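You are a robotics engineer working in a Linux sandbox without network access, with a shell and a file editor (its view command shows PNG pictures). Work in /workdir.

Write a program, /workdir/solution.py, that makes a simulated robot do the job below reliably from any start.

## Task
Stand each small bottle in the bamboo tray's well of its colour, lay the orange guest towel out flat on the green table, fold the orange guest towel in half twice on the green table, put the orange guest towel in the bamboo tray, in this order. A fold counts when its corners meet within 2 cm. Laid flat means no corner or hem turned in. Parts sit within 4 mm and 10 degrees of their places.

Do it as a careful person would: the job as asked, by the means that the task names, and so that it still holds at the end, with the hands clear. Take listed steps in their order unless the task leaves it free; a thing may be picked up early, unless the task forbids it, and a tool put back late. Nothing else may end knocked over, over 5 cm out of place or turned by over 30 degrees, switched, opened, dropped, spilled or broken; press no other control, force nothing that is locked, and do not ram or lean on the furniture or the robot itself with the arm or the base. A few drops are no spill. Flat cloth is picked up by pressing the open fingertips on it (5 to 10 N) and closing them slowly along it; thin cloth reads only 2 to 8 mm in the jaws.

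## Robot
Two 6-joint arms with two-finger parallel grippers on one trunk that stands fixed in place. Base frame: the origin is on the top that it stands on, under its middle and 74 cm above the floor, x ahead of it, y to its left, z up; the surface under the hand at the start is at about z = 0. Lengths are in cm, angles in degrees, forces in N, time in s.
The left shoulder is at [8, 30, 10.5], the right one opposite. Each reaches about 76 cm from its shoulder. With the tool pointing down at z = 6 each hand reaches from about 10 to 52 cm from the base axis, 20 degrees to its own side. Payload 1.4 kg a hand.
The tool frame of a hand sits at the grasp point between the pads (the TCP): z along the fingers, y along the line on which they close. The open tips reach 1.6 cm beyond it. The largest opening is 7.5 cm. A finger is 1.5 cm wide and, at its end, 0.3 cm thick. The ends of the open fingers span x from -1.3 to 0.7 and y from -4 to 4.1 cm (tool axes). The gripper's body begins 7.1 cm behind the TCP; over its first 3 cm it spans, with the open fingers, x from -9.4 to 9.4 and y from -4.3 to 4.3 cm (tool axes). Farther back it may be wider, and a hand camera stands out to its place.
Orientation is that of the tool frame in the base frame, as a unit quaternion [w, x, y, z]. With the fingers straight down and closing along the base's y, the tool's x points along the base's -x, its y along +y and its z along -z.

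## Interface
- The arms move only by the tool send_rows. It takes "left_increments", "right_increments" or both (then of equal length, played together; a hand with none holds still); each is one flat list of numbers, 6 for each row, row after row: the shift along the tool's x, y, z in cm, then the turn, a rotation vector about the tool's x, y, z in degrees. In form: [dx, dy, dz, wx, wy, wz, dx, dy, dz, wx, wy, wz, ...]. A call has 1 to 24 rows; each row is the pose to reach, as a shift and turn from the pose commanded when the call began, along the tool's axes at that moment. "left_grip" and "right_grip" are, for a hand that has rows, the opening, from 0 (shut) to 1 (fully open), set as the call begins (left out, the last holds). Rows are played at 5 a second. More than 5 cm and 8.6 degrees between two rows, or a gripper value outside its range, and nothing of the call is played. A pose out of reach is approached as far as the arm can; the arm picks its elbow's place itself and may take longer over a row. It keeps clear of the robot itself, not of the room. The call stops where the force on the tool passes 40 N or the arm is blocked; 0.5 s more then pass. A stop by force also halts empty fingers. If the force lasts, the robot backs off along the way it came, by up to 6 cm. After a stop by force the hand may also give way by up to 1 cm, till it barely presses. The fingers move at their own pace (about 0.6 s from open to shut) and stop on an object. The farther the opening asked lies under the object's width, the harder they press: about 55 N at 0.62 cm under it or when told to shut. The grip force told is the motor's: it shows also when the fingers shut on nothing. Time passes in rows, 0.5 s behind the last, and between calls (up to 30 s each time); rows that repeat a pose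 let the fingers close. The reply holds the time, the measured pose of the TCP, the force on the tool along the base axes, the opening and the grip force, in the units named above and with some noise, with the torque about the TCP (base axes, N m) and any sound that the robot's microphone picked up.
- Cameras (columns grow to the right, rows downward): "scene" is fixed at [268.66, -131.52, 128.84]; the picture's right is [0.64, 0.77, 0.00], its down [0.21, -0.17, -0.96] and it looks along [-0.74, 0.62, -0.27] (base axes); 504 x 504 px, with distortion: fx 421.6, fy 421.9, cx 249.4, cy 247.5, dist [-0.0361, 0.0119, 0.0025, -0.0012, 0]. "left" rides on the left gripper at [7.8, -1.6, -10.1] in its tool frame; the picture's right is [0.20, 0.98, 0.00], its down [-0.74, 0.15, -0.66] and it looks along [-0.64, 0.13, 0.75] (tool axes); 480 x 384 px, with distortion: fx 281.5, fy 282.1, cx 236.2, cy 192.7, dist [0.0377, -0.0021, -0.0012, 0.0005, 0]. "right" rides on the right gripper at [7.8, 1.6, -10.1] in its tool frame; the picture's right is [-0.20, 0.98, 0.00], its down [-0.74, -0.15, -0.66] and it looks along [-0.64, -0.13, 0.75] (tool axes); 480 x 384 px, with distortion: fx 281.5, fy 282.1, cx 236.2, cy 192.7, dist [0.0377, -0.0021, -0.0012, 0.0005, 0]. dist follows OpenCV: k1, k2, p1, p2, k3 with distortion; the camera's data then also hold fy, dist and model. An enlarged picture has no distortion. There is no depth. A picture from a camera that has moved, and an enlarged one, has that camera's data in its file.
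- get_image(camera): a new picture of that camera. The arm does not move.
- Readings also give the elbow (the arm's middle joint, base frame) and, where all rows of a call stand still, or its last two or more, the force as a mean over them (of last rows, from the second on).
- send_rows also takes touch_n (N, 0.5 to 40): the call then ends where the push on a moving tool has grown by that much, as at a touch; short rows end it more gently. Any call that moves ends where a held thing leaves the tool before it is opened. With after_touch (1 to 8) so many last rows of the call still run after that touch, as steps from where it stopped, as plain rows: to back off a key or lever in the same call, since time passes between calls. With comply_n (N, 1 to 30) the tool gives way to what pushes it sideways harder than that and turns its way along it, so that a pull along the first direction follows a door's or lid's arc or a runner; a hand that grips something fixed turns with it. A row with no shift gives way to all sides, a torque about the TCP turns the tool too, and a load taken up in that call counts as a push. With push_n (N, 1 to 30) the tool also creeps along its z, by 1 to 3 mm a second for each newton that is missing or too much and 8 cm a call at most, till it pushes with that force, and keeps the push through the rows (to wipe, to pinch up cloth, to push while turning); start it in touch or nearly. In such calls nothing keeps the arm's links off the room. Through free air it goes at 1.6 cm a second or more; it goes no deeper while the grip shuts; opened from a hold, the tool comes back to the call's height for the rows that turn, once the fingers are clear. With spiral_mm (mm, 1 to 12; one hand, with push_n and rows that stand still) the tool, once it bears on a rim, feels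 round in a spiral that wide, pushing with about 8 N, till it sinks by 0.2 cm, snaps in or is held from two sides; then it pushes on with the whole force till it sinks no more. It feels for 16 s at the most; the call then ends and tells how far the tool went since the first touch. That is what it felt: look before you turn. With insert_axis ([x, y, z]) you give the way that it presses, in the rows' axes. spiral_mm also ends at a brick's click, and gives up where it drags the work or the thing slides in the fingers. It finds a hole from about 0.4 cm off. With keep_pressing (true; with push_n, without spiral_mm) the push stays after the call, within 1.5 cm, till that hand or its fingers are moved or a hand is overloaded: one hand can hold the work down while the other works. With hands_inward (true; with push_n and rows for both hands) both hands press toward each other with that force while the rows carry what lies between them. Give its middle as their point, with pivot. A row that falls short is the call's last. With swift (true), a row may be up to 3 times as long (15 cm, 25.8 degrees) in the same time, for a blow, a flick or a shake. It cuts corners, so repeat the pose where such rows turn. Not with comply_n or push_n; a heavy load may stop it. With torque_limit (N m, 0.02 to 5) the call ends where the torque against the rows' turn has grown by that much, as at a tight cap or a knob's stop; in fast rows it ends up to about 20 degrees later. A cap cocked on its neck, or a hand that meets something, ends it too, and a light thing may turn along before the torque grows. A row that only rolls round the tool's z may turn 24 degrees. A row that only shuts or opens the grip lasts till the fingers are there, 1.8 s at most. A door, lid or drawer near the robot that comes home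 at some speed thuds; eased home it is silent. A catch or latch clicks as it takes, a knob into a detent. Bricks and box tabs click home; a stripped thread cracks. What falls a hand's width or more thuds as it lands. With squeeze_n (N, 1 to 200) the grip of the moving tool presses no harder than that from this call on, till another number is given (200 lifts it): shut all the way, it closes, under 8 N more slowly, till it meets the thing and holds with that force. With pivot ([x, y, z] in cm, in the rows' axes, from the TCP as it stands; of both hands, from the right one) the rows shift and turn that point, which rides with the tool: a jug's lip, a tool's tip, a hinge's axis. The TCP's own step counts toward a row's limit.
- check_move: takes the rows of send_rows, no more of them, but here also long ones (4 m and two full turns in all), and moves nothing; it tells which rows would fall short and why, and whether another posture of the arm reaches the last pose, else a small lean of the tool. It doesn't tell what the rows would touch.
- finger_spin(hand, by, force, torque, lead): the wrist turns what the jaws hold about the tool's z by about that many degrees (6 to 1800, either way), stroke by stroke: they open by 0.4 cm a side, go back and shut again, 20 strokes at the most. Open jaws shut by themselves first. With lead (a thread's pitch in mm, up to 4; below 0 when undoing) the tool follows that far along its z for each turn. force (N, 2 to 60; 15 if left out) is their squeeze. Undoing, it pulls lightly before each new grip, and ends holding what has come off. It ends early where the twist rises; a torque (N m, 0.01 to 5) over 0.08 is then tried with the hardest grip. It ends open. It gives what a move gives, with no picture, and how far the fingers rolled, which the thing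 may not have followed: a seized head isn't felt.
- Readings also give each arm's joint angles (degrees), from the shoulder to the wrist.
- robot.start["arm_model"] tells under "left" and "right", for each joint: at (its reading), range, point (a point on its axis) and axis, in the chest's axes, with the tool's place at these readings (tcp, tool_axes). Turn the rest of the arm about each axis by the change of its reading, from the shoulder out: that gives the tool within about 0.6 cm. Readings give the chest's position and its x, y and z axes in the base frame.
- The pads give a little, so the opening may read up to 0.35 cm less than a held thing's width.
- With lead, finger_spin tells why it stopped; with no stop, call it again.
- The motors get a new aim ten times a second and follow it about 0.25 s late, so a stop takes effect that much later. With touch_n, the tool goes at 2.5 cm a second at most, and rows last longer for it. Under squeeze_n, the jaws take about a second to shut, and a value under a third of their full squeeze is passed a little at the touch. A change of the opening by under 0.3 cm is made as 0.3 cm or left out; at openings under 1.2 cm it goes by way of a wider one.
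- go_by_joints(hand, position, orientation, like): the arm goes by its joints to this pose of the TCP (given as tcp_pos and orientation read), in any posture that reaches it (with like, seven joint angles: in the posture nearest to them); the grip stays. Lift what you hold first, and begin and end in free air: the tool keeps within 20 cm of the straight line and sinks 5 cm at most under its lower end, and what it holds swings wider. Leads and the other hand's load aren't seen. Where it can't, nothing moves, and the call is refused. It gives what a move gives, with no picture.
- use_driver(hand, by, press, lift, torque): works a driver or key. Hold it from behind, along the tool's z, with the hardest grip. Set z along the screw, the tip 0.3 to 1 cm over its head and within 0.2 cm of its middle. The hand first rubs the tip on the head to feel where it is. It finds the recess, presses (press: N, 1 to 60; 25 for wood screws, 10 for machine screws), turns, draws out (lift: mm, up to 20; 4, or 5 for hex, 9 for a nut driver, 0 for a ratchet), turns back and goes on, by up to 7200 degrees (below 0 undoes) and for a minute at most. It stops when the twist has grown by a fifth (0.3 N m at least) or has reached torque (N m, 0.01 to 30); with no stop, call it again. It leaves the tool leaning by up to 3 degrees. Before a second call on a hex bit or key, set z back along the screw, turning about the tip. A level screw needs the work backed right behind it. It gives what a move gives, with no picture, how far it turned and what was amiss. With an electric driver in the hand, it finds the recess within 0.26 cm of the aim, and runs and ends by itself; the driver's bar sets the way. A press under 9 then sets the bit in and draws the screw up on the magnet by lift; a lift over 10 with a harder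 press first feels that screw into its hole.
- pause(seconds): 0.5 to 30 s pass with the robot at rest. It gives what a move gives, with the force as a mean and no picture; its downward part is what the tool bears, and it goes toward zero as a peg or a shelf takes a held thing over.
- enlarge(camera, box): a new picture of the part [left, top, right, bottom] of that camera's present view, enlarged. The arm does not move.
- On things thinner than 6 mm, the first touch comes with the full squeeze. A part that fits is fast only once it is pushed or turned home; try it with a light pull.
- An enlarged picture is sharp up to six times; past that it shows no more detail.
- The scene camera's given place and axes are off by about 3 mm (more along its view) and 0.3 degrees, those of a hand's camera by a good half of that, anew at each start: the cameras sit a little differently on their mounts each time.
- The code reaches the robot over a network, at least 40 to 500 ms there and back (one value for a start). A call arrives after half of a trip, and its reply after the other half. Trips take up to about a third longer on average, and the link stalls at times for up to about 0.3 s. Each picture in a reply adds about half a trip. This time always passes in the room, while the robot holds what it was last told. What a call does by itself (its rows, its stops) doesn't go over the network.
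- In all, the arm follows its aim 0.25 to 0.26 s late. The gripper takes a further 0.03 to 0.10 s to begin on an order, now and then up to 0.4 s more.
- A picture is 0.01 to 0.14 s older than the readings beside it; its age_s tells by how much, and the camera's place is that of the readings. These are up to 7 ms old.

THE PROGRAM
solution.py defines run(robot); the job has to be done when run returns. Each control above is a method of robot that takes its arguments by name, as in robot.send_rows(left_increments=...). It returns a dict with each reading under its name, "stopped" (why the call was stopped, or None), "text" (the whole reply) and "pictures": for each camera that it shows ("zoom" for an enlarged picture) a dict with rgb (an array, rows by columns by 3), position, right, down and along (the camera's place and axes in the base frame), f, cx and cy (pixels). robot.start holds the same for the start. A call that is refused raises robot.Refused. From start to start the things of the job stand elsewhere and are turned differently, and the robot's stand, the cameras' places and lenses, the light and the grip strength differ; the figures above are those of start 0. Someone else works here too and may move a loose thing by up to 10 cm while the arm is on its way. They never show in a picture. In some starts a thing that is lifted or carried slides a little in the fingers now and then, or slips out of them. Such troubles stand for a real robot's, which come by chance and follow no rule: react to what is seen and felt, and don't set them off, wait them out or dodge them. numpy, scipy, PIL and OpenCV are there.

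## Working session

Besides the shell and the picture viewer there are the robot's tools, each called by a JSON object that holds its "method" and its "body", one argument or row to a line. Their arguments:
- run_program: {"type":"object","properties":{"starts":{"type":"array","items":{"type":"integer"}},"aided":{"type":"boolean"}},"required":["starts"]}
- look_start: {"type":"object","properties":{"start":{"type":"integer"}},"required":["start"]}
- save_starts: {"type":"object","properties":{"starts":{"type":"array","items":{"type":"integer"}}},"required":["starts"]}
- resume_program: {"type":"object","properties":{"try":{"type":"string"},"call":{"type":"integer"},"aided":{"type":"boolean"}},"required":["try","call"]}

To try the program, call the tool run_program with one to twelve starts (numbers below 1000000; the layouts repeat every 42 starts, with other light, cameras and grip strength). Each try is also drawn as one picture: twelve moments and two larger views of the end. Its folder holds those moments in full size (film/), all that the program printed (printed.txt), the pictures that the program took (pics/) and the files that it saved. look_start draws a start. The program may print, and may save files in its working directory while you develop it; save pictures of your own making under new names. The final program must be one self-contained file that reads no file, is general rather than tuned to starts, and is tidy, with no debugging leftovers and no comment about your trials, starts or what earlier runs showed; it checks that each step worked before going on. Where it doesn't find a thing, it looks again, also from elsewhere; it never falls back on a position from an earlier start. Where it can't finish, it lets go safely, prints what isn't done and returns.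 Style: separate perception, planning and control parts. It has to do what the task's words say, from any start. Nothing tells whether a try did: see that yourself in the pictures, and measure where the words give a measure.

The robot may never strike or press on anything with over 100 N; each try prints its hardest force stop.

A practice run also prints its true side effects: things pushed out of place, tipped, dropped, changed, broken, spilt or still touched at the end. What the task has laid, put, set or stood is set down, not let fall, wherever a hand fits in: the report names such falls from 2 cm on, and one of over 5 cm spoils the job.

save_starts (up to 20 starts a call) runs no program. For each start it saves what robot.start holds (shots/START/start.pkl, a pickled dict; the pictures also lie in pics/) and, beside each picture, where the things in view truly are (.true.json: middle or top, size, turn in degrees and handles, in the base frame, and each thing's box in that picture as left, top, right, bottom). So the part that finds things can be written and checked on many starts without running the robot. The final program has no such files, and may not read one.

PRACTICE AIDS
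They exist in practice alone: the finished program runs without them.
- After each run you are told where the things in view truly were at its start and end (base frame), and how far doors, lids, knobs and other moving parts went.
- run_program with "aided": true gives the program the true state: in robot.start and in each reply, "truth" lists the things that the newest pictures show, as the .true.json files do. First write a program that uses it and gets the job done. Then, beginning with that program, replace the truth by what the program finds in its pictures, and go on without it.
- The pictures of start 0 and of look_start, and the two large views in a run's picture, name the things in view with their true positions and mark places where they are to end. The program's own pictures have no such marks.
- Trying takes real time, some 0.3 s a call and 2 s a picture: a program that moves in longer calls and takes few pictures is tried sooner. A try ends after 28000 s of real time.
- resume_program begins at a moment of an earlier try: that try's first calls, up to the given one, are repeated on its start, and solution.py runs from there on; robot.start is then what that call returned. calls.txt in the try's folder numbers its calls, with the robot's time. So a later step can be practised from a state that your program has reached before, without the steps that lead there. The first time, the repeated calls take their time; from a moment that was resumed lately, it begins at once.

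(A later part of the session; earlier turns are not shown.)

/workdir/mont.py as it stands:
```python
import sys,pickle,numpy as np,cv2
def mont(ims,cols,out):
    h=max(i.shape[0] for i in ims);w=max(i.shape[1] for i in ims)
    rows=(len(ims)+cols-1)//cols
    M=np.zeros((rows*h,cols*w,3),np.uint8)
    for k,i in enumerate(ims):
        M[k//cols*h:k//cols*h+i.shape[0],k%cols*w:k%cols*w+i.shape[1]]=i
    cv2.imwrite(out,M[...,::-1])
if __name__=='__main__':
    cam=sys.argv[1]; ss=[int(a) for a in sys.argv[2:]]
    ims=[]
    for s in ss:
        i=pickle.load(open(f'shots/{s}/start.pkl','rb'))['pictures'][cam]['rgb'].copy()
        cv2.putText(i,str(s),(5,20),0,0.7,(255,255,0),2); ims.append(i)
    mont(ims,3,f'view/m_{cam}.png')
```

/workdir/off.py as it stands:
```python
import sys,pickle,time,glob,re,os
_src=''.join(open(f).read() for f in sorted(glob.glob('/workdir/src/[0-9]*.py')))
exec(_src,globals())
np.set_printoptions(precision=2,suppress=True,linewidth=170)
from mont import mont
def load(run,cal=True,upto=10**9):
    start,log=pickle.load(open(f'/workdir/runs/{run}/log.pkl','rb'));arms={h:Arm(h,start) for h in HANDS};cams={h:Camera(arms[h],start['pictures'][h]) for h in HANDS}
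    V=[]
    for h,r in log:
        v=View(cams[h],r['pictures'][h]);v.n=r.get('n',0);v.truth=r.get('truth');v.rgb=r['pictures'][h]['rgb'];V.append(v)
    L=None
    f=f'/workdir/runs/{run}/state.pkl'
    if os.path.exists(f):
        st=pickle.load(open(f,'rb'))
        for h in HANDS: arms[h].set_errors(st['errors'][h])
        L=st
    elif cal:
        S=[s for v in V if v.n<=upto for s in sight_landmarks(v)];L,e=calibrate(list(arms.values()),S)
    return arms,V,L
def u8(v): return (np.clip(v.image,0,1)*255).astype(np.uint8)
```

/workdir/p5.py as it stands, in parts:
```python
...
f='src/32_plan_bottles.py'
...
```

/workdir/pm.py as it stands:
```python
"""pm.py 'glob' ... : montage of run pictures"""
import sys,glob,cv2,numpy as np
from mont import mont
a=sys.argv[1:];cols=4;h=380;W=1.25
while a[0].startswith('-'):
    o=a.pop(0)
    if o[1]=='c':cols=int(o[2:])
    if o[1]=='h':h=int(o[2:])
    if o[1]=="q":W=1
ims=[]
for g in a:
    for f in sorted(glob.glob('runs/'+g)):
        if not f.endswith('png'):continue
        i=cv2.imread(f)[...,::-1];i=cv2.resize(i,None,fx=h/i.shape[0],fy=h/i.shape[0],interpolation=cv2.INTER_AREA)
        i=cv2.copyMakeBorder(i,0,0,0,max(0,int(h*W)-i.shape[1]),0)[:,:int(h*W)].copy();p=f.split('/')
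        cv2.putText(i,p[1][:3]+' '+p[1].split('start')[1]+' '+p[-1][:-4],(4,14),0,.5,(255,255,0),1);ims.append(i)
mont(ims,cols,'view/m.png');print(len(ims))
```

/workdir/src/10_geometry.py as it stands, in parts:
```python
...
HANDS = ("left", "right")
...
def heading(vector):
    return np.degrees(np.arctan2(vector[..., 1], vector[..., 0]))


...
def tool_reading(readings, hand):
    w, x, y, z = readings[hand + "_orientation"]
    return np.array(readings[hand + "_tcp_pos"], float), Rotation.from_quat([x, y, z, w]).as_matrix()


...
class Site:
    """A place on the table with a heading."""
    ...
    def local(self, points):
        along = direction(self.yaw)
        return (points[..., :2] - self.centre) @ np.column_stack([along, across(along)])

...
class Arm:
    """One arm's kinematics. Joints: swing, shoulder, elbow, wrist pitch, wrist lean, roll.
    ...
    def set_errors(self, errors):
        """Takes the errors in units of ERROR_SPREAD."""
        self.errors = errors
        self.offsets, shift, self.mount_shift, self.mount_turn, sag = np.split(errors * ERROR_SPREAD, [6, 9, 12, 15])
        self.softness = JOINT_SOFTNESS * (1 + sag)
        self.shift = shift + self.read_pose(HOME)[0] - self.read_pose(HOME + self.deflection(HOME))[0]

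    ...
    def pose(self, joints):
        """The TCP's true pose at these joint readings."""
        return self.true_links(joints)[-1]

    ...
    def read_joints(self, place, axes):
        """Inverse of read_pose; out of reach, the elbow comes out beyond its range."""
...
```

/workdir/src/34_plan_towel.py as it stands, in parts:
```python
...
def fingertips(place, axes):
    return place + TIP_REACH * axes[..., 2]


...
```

View /workdir/view/m.png

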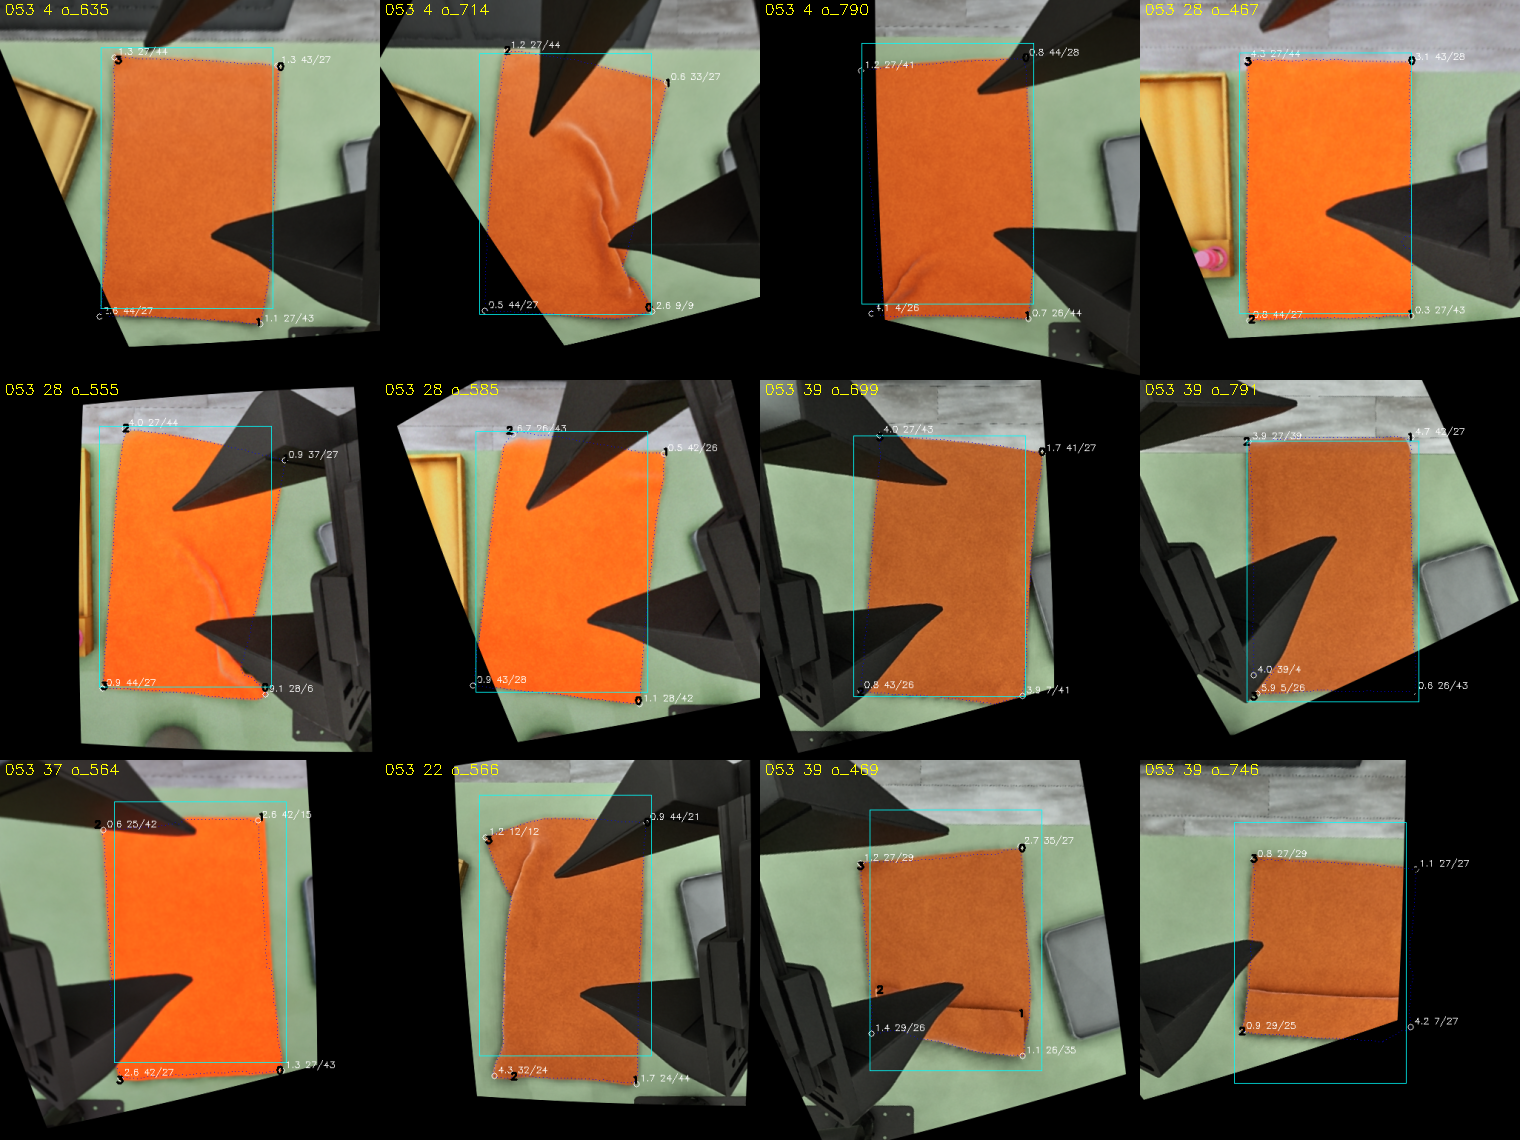

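```bash
cd /workdir && export OMP_NUM_THREADS=1; ls runs/053_start32/pics/o_* | head -3; python pm.py -c5 -q -h310 '053_start32/pics/o_[3-7]*.png' '053_start16/pics/o_[4-7]*.png'
```

```text
runs/053_start32/pics/o_331.png
runs/053_start32/pics/o_388.png
runs/053_start32/pics/o_449.png
18
```

View /workdir/view/m.png

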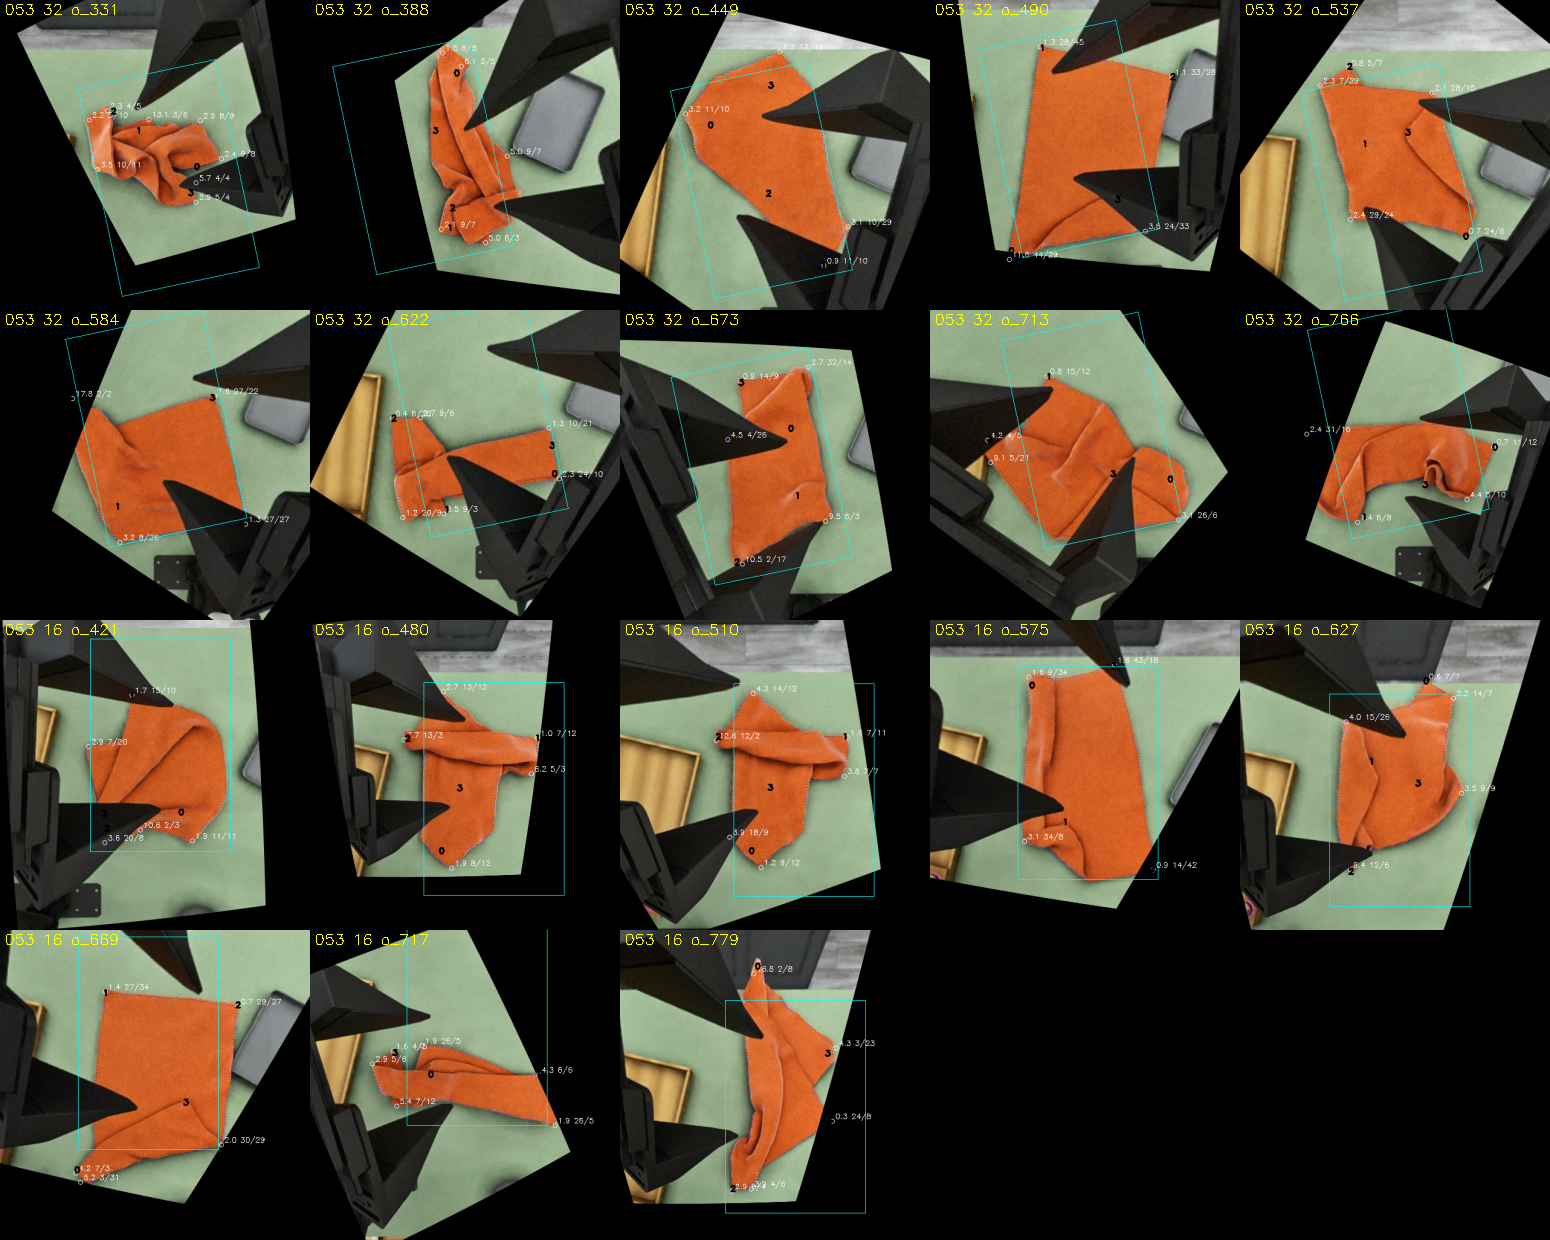

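```bash
cd /workdir && cat > t54.py <<'E'
"""fold 1 error budget from the logs: t54.py run:n_review ..."""
from off import *
A=np.array
def tw(v):
    o=[o for o in v['truth'] or [] if 'towel' in o['name']];return A(o[0]['own_corners']) if o else None
for arg in sys.argv[1:]:
    run,n=arg.split(':');n=int(n);run='053_start'+run if '_' not in run else run
    start,log=pickle.load(open(f'runs/{run}/log.pkl','rb'));st=pickle.load(open(f'runs/{run}/state.pkl','rb'));T=pickle.load(open(f'runs/{run}/trace.pkl','rb'))
    arms={h:Arm(h,start) for h in HANDS}
    for h in HANDS: arms[h].set_errors(st['errors'][h])
    tips=lambda r,h:fingertips(*arms[h].pose(arms[h].read_joints(*tool_reading(r,h))))
    rel=[t for t in T if t[0]<n and abs(t[2].get('left_grip',0)-.48)<.01 and abs(t[2].get('right_grip',0)-.48)<.01][-1][0]
    shut=[t for t in T if t[0]<rel and t[2].get('left_grip',1)==0 and t[2].get('right_grip',1)==0][-1]
    R={t[0]:t[3] for t in T};r=R[rel-1]
    C0=[tw(v) for h,v in log if v['n']<shut[0] and tw(v) is not None][-1];C1=[tw(v) for h,v in log if v['n']<rel and tw(v) is not None][-1];C2=[tw(v) for h,v in log if rel<v['n']<=n and tw(v) is not None][-1]
    i=np.argsort(C0[:,0]);near=sorted(i[:2],key=lambda j:-C0[j,1]);far=sorted(i[2:],key=lambda j:-C0[j,1])
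    F=Site(np.zeros(2),heading(C0[far].mean(0)-C0[near].mean(0)));f=lambda p:'(%5.1f %4.1f)'%tuple(F.local(p))
    for h,a,b in zip(HANDS,near,far):
        print(run[9:].ljust(3),h[0],'pinch',f(tips(shut[3],h)-C0[a]),'pulled',f(C1[b]-C0[b]),'then',f(C2[b]-C1[b]),'tips-bot',f(tips(r,h)-C1[b]),'z%.1f'%tips(r,h)[2],'flap',f(C2[a]-tips(r,h)),'=',f(C2[a]-C2[b]),'zc %.1f %.1f'%(C2[a,2],C2[b,2]),'at',C2[b,:2].round())
E
export OMP_NUM_THREADS=1; python t54.py 0:435 4:895 28:696 7:445 22:666 11:437 16:856 37:671 39:542 39:854 | sort -k2,2 -s
```

```text
0   l pinch (  1.2 -1.0) pulled ( -8.8 -1.1) then ( -0.0  0.1) tips-bot ( -0.7 -2.1) z1.4 flap (  1.7  0.5) = (  1.0 -1.6) zc 1.7 1.4 at [48.  8.]
4   l pinch (  1.2 -0.8) pulled ( -9.1 -0.6) then (  0.1  0.0) tips-bot ( -1.1 -2.3) z1.3 flap (  2.0  0.6) = (  0.8 -1.7) zc 1.4 0.9 at [48.  8.]
7   l pinch (  1.0 -0.9) pulled (-13.1 -2.5) then (  0.0  0.0) tips-bot ( -0.7 -2.0) z1.6 flap (  1.9  0.4) = (  1.2 -1.6) zc 1.6 1.1 at [45.  2.]
0   r pinch (  1.1  1.0) pulled ( -7.9 -0.9) then (  0.8  0.1) tips-bot ( -1.5 -0.5) z1.6 flap (  2.3 -0.7) = (  0.1 -1.3) zc 1.1 0.3 at [ 49. -19.]
4   r pinch (  0.9  1.6) pulled ( -7.9 -0.4) then (  0.0  0.0) tips-bot ( -1.2 -0.5) z1.5 flap (  1.7 -1.0) = (  0.5 -1.5) zc 1.0 0.3 at [ 47. -19.]
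7   r pinch (  0.2  1.2) pulled (-13.1 -2.3) then ( -0.0  0.3) tips-bot ( -1.8  0.1) z1.5 flap (  1.7 -1.0) = ( -0.1 -1.2) zc 0.7 0.3 at [ 44. -25.]
28  l pinch (  1.0 -1.2) pulled ( -6.7 -0.0) then ( -0.0  0.1) tips-bot ( -1.2 -2.3) z1.5 flap (  1.5  0.9) = (  0.3 -1.5) zc 0.9 0.3 at [48. 10.]
22  l pinch (  1.5 -0.9) pulled (-15.9 -1.0) then ( -0.1  0.0) tips-bot ( -0.7 -2.3) z1.4 flap (  2.2  0.8) = (  1.6 -1.5) zc 1.8 0.8 at [44.  3.]
11  l pinch (  1.4 -1.3) pulled ( -8.8  0.5) then (  0.2  0.0) tips-bot ( -0.6 -2.3) z1.4 flap (  1.9  1.0) = (  1.1 -1.4) zc 1.5 1.2 at [52. 19.]
16  l pinch (  1.0 -0.9) pulled (-13.7 -0.4) then (  0.0  0.2) tips-bot ( -0.5 -2.3) z1.5 flap (  2.4  1.1) = (  1.9 -1.4) zc 1.3 1.4 at [45. 22.]
37  l pinch (  1.0 -1.3) pulled ( -8.8 -0.1) then ( -0.0  0.1) tips-bot ( -1.4 -2.1) z1.4 flap (  2.2  0.8) = (  0.7 -1.4) zc 1.1 0.4 at [51. 18.]
39  l pinch (  0.6 -1.8) pulled (-17.4  1.5) then (  0.0  0.1) tips-bot ( -1.3 -2.3) z1.9 flap (  1.6  0.9) = (  0.3 -1.4) zc 2.3 0.3 at [42. 30.]
39  l pinch (  0.6 -1.6) pulled (-16.9  1.9) then (  0.0  0.0) tips-bot ( -1.3 -2.9) z1.6 flap (  1.3  0.7) = ( -0.0 -2.2) zc 2.3 0.3 at [43. 29.]
28  r pinch (  0.7  0.7) pulled ( -4.3  0.1) then (  0.6  0.1) tips-bot ( -1.3 -0.9) z1.3 flap (  1.8 -0.4) = ( -0.1 -1.4) zc 1.0 0.3 at [ 50. -17.]
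22  r pinch (  0.1  1.7) pulled (-15.3 -0.8) then (  0.0  0.1) tips-bot ( -1.5 -0.2) z1.6 flap (  2.0 -1.2) = (  0.5 -1.5) zc 1.1 0.3 at [ 45. -24.]
11  r pinch (  1.1  1.0) pulled ( -6.3  0.9) then ( -0.1 -0.2) tips-bot ( -2.8 -0.7) z1.7 flap (  1.3 -0.2) = ( -1.4 -0.7) zc 2.5 0.4 at [50. -9.]
16  r pinch (  1.1  1.1) pulled (-11.7  0.1) then (  0.7  0.1) tips-bot ( -1.6 -1.1) z1.5 flap (  2.4 -0.4) = (  0.2 -1.6) zc 1.3 0.3 at [50. -4.]
37  r pinch (  0.8  1.0) pulled ( -6.4  0.6) then (  0.1  0.1) tips-bot ( -1.5 -0.6) z1.7 flap (  1.8 -0.7) = (  0.1 -1.4) zc 1.6 0.3 at [50. -9.]
39  r pinch (  1.3  1.0) pulled (-17.7  1.7) then ( -0.0 -0.1) tips-bot ( -1.4 -0.4) z1.4 flap (  2.7 -0.5) = (  1.3 -0.8) zc 0.9 0.3 at [42.  2.]
39  r pinch (  1.2  0.6) pulled (-16.1  2.1) then (  0.2  0.1) tips-bot ( -1.2 -0.7) z1.5 flap (  2.1 -0.7) = (  0.7 -1.4) zc 0.8 0.3 at [44.  2.]
```

```bash
cd /workdir && cat > t55.py <<'E'
"""true corners at each picture where they changed: t55.py run a b"""
import sys,pickle,numpy as np
np.set_printoptions(precision=1,suppress=True,linewidth=170)
run,a,b=sys.argv[1],int(sys.argv[2]),int(sys.argv[3]);run='053_start'+run if '_' not in run else run
st,log=pickle.load(open(f'runs/{run}/log.pkl','rb'));last=0
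for h,v in log:
    o=[o for o in v['truth'] or [] if 'towel' in o['name']]
    if a<=v['n']<=b and o:
        C=np.array(o[0]['own_corners'])
        if np.abs(C-last).max()>.15: print(v['n'],h[0],C.tolist(),o[0]['top_z'])
        last=C
print({k:x for k,x in o[0].items()} if len(sys.argv)>4 else '')
E
python t55.py 22 660 770 1; python t55.py 0 430 530;python t55.py 4 890 990; python t55.py 28 690 800; export OMP_NUM_THREADS=1; python pm.py -c4 -h380 '053_start22/pics/6[89]*scene*.png' '053_start22/pics/*zoom*.png' | tail -1; ls runs/053_start22/pics | grep -v "left\|right" | tr '\n' ' '
```

```text
662 r [[45.3, -24.0, 0.3], [45.8, -25.5, 1.1], [45.7, 1.8, 1.8], [44.1, 3.3, 0.8]] 2.0
684 r [[44.7, -19.3, 0.3], [45.7, -20.5, 1.1], [35.5, 5.0, 1.6], [33.2, 5.8, 0.7]] 2.3
707 l [[44.6, -18.7, 0.3], [45.5, -19.7, 1.2], [42.9, -11.3, 9.7], [39.5, -13.0, 6.5]] 10.4
718 r [[44.8, -18.9, 0.3], [45.7, -19.9, 0.6], [46.3, -22.1, 0.3], [44.4, -21.7, 2.8]] 4.0
762 l [[47.5, 15.0, 0.9], [47.6, 14.1, 1.4], [47.3, 12.4, 1.0], [46.1, 13.9, 3.4]] 4.5
{'name': 'orange guest towel', 'centre': [39.7, 23.2, 1.9], 'corners': [[32.3, 32.6, 0.9], [27.9, 20.4, 2.5], [47.3, 12.4, 1.0], [51.5, 24.8, 2.7]], 'top_z': 4.5, 'own_corners': [[47.5, 15.0, 0.9], [47.6, 14.1, 1.4], [47.3, 12.4, 1.0], [46.1, 13.9, 3.4]], 'lies_open': 0.27}
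430 r [[48.9, -18.7, 0.3], [48.9, -20.0, 1.1], [49.4, 6.8, 1.7], [48.5, 8.5, 1.4]] 2.2
453 r [[46.1, -10.7, 0.3], [46.5, -11.9, 1.0], [34.5, 12.5, 1.4], [33.2, 13.5, 1.3]] 2.2
476 l [[45.6, -10.4, 0.3], [46.0, -11.5, 1.0], [43.1, -4.2, 9.2], [42.0, -4.2, 9.8]] 9.9
488 r [[46.1, -11.3, 0.3], [46.4, -12.5, 0.8], [47.0, -12.4, 1.7], [46.3, -10.7, 2.0]] 3.2
523 l [[47.8, 28.5, 0.9], [47.7, 27.4, 1.3], [48.4, 27.4, 2.1], [47.2, 28.6, 2.7]] 4.2

890 r [[47.0, -19.4, 0.3], [47.4, -20.9, 1.0], [48.4, 6.3, 1.4], [47.7, 8.0, 0.9]] 2.2
913 r [[45.6, -11.7, 0.3], [46.6, -12.8, 1.0], [34.2, 11.5, 1.4], [32.9, 12.6, 0.8]] 4.1
937 l [[45.2, -11.7, 0.3], [46.1, -12.9, 1.1], [42.5, -5.1, 9.9], [41.4, -5.5, 9.6]] 10.2
948 r [[45.5, -12.1, 0.3], [46.4, -13.3, 0.7], [46.7, -13.4, 1.3], [45.4, -11.9, 2.1]] 3.2
983 l [[42.8, 17.3, 0.9], [42.4, 16.3, 1.4], [42.5, 15.9, 2.0], [43.1, 17.6, 2.7]] 4.3

692 r [[50.2, -17.4, 0.3], [50.0, -18.8, 1.0], [48.5, 8.4, 0.9], [48.3, 9.9, 0.3]] 2.3
714 r [[49.2, -12.8, 0.3], [49.3, -14.2, 1.0], [37.6, 10.5, 0.9], [36.7, 11.7, 0.3]] 2.1
741 l [[49.2, -12.8, 0.3], [49.3, -14.1, 1.0], [45.6, -6.4, 9.5], [44.8, -6.7, 8.9]] 10.7
754 r [[49.5, -13.8, 0.3], [49.6, -15.1, 0.7], [49.7, -15.7, 1.1], [48.8, -13.5, 2.4]] 4.1
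789 l [[48.3, 18.9, 0.9], [48.0, 17.9, 1.3], [48.1, 17.4, 1.8], [47.8, 19.4, 3.0]] 4.6

4
000_scene.json 000_scene.png 725_zoom.json 725_zoom.png 747_zoom.json 747_zoom.png 791_zoom.json 791_zoom.png 827_zoom.json 827_zoom.png o_463.png o_507.png o_531.png o_566.png o_602.png o_642.png o_666.png o_688.png o_731.png o_766.png 
```

```bash
cd /workdir && cat tr.py; export OMP_NUM_THREADS=1; python tr.py 053_start39 575 584 | cut -c1-250; python tr.py 053_start11 356 361| cut -c1-250;  python tr.py 053_start28 400 407| cut -c1-250
```

```text
from off import *
run=sys.argv[1];a,b=int(sys.argv[2]),int(sys.argv[3])
start,log=pickle.load(open(f'runs/{run}/log.pkl','rb'));arms={h:Arm(h,start) for h in HANDS};st=pickle.load(open(f'runs/{run}/state.pkl','rb'))
for h in HANDS:arms[h].set_errors(st['errors'][h])
for n,name,k,r in pickle.load(open(f'runs/{run}/trace.pkl','rb')):
    if a<=n<=b:
        o={x:y for x,y in k.items() if 'incr' not in x}
        for h in HANDS:
            if h+'_increments' in k:
                q=arms[h].read_joints(*tool_reading(r,h));p,R=arms[h].pose(q)
                print(n,h[0],f"rows {len(k[h+'_increments'])//6}",'p',p.round(2),'q',q.round(0).astype(int),'F',np.round(r.get(h+'_mean force') or r[h+'_wrist_force'],1),'w',r[h+'_width'],{x.replace('left_','').replace('right_',''):np.round(y,2).tolist() for x,y in o.items()} or '',(r['stopped'] or '')[25:70])
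576 r rows 22 p [16.73 18.31 11.22] q [ 84  46  43  75 -31 -56] F [0.3 0.8 1.3] w 4.1 {'grip': 0.55} 
577 r rows 3 p [16.71 18.39 11.25] q [ 84  46  43  75 -31 -56] F [ 0.  -2.5 -1.6] w 4.1 {'grip': 0.55} 
578 l rows 3 p [27.72 39.62 18.1 ] q [25 -5 95 80  0  0] F [-1.1 -0.4 -0.9] w 7.5 {'grip': 1.0} 
579 r rows 3 p [16.72 18.42 11.37] q [ 84  47  42  75 -31 -56] F [0.8 2.8 1.4] w 4.1  
580 r rows 21 p [ 27.51 -40.27  18.56] q [-25  -5  95  80   0   0] F [ 1.1 -0.1  1.1] w 7.5 {'grip': 1.0} 
581 r rows 3 p [ 27.65 -40.08  18.44] q [-25  -5  95  80   0   0] F [ 1.1 -0.6  1.6] w 7.5 {'grip': 1.0} 
582 l rows 13 p [31.21  9.37 24.25] q [-16  -5  95  73 -36  94] F [2.9 0.5 1.7] w 7.5 {'grip': 1.0} 
583 l rows 1 p [31.22  9.37 24.25] q [-16  -6  96  73 -36  94] F [-0.4  0.4 -0.7] w 7.5  
356 l rows 3 p [55.05 18.63  2.89] q [-12  44  63  51  -5   4] F [-1.7  0.1 -0.3] w 3.56 {'grip': 0.48} 
356 r rows 3 p [23.2  18.39  2.93] q [ 60  47  65  63  10 -98] F [-1.3 -2.6  0.2] w 3.58 {'grip': 0.48} 
357 l rows 4 p [54.95 20.22  4.96] q [-10  43  60  55  -5   2] F [-2.6  0.6 -0.9] w 3.56  
357 r rows 4 p [23.19 19.9   5.05] q [ 61  49  55  69  10 -99] F [-1.2 -1.5 -0.6] w 3.58  
358 l rows 6 p [55.18 20.14 14.04] q [-10  45  37  73  -5   2] F [-12.4   2.5  -2.3] w 3.56  
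358 r rows 6 p [22.01 16.21  9.89] q [ 59  52  38  94  10 -99] F [ 7.4  4.6 -7.6] w 3.58  
359 r rows 4 p [22.12 16.59  9.23] q [ 59  48  47  86  12 -98] F [ 3.3  5.6 -0.6] w 3.58  and): the force on the tool passed its limit 
360 r rows 18 p [ 27.26 -41.06  17.09] q [-26  -6 100  76   3   0] F [-0.6  0.1 -0.9] w 7.48 {'grip': 1.0} 
361 l rows 16 p [34.95 11.05 32.19] q [-14  -1  73  81 -30  98] F [-2.4  0.5 -2.8] w 7.45 {'grip': 1.0} 
400 l rows 18 p [50.53  8.31  2.77] q [-22  50  55  60  -7  20] F [ 2.1 -1.2  0.8] w 0.23  
400 r rows 18 p [18.01  8.57  3.1 ] q [ 66  26  95  48   6 -75] F [ 0.8 -3.4  2.9] w 0.43  
401 l rows 3 p [50.53  8.38  2.7 ] q [-22  49  56  60  -6  20] F [ 2.2 -0.9  0.1] w 3.65 {'grip': 0.48} 
401 r rows 3 p [17.91  8.62  2.97] q [ 66  26  95  48   6 -76] F [-0.  -0.8  0.7] w 3.65 {'grip': 0.48} 
402 l rows 3 p [50.51  9.59  3.42] q [-21  48  57  60  -6  18] F [ 3.2 -2.   0.5] w 3.65  
402 r rows 3 p [18.06  9.8   3.67] q [ 67  27  91  50   6 -77] F [-0.3 -2.8 -1. ] w 3.65  
403 l rows 6 p [50.68 10.04  7.98] q [-20  49  44  72  -7  18] F [-5.5  2.8 -1.5] w 3.65  
403 r rows 6 p [18.05  9.99  7.28] q [ 67  27  83  59   6 -76] F [ 0.4  0.3 -0.7] w 3.65  
404 l rows 4 p [50.68 10.01  8.09] q [-21  49  44  72  -7  18] F [0.9 0.1 0.8] w 3.65  nd): the arm was blocked (arm near the other 
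404 r rows 4 p [18.08 10.07  7.44] q [ 67  27  83  59   6 -76] F [0.4 0.8 0.3] w 3.65  nd): the arm was blocked (arm near the other 
405 l rows 4 p [50.65 10.01  8.8 ] q [-21  49  42  74  -7  18] F [ 3.3 -1.9  0.7] w 3.65  
406 l rows 13 p [27.74 39.85 18.52] q [24 -5 94 81  0  0] F [ 1.6 -0.2  0.7] w 7.51 {'grip': 1.0} 
407 r rows 4 p [18.22 10.02 12.91] q [ 67  26  71  71   6 -76] F [-1.1 -2.3 -1.1] w 3.65  
```

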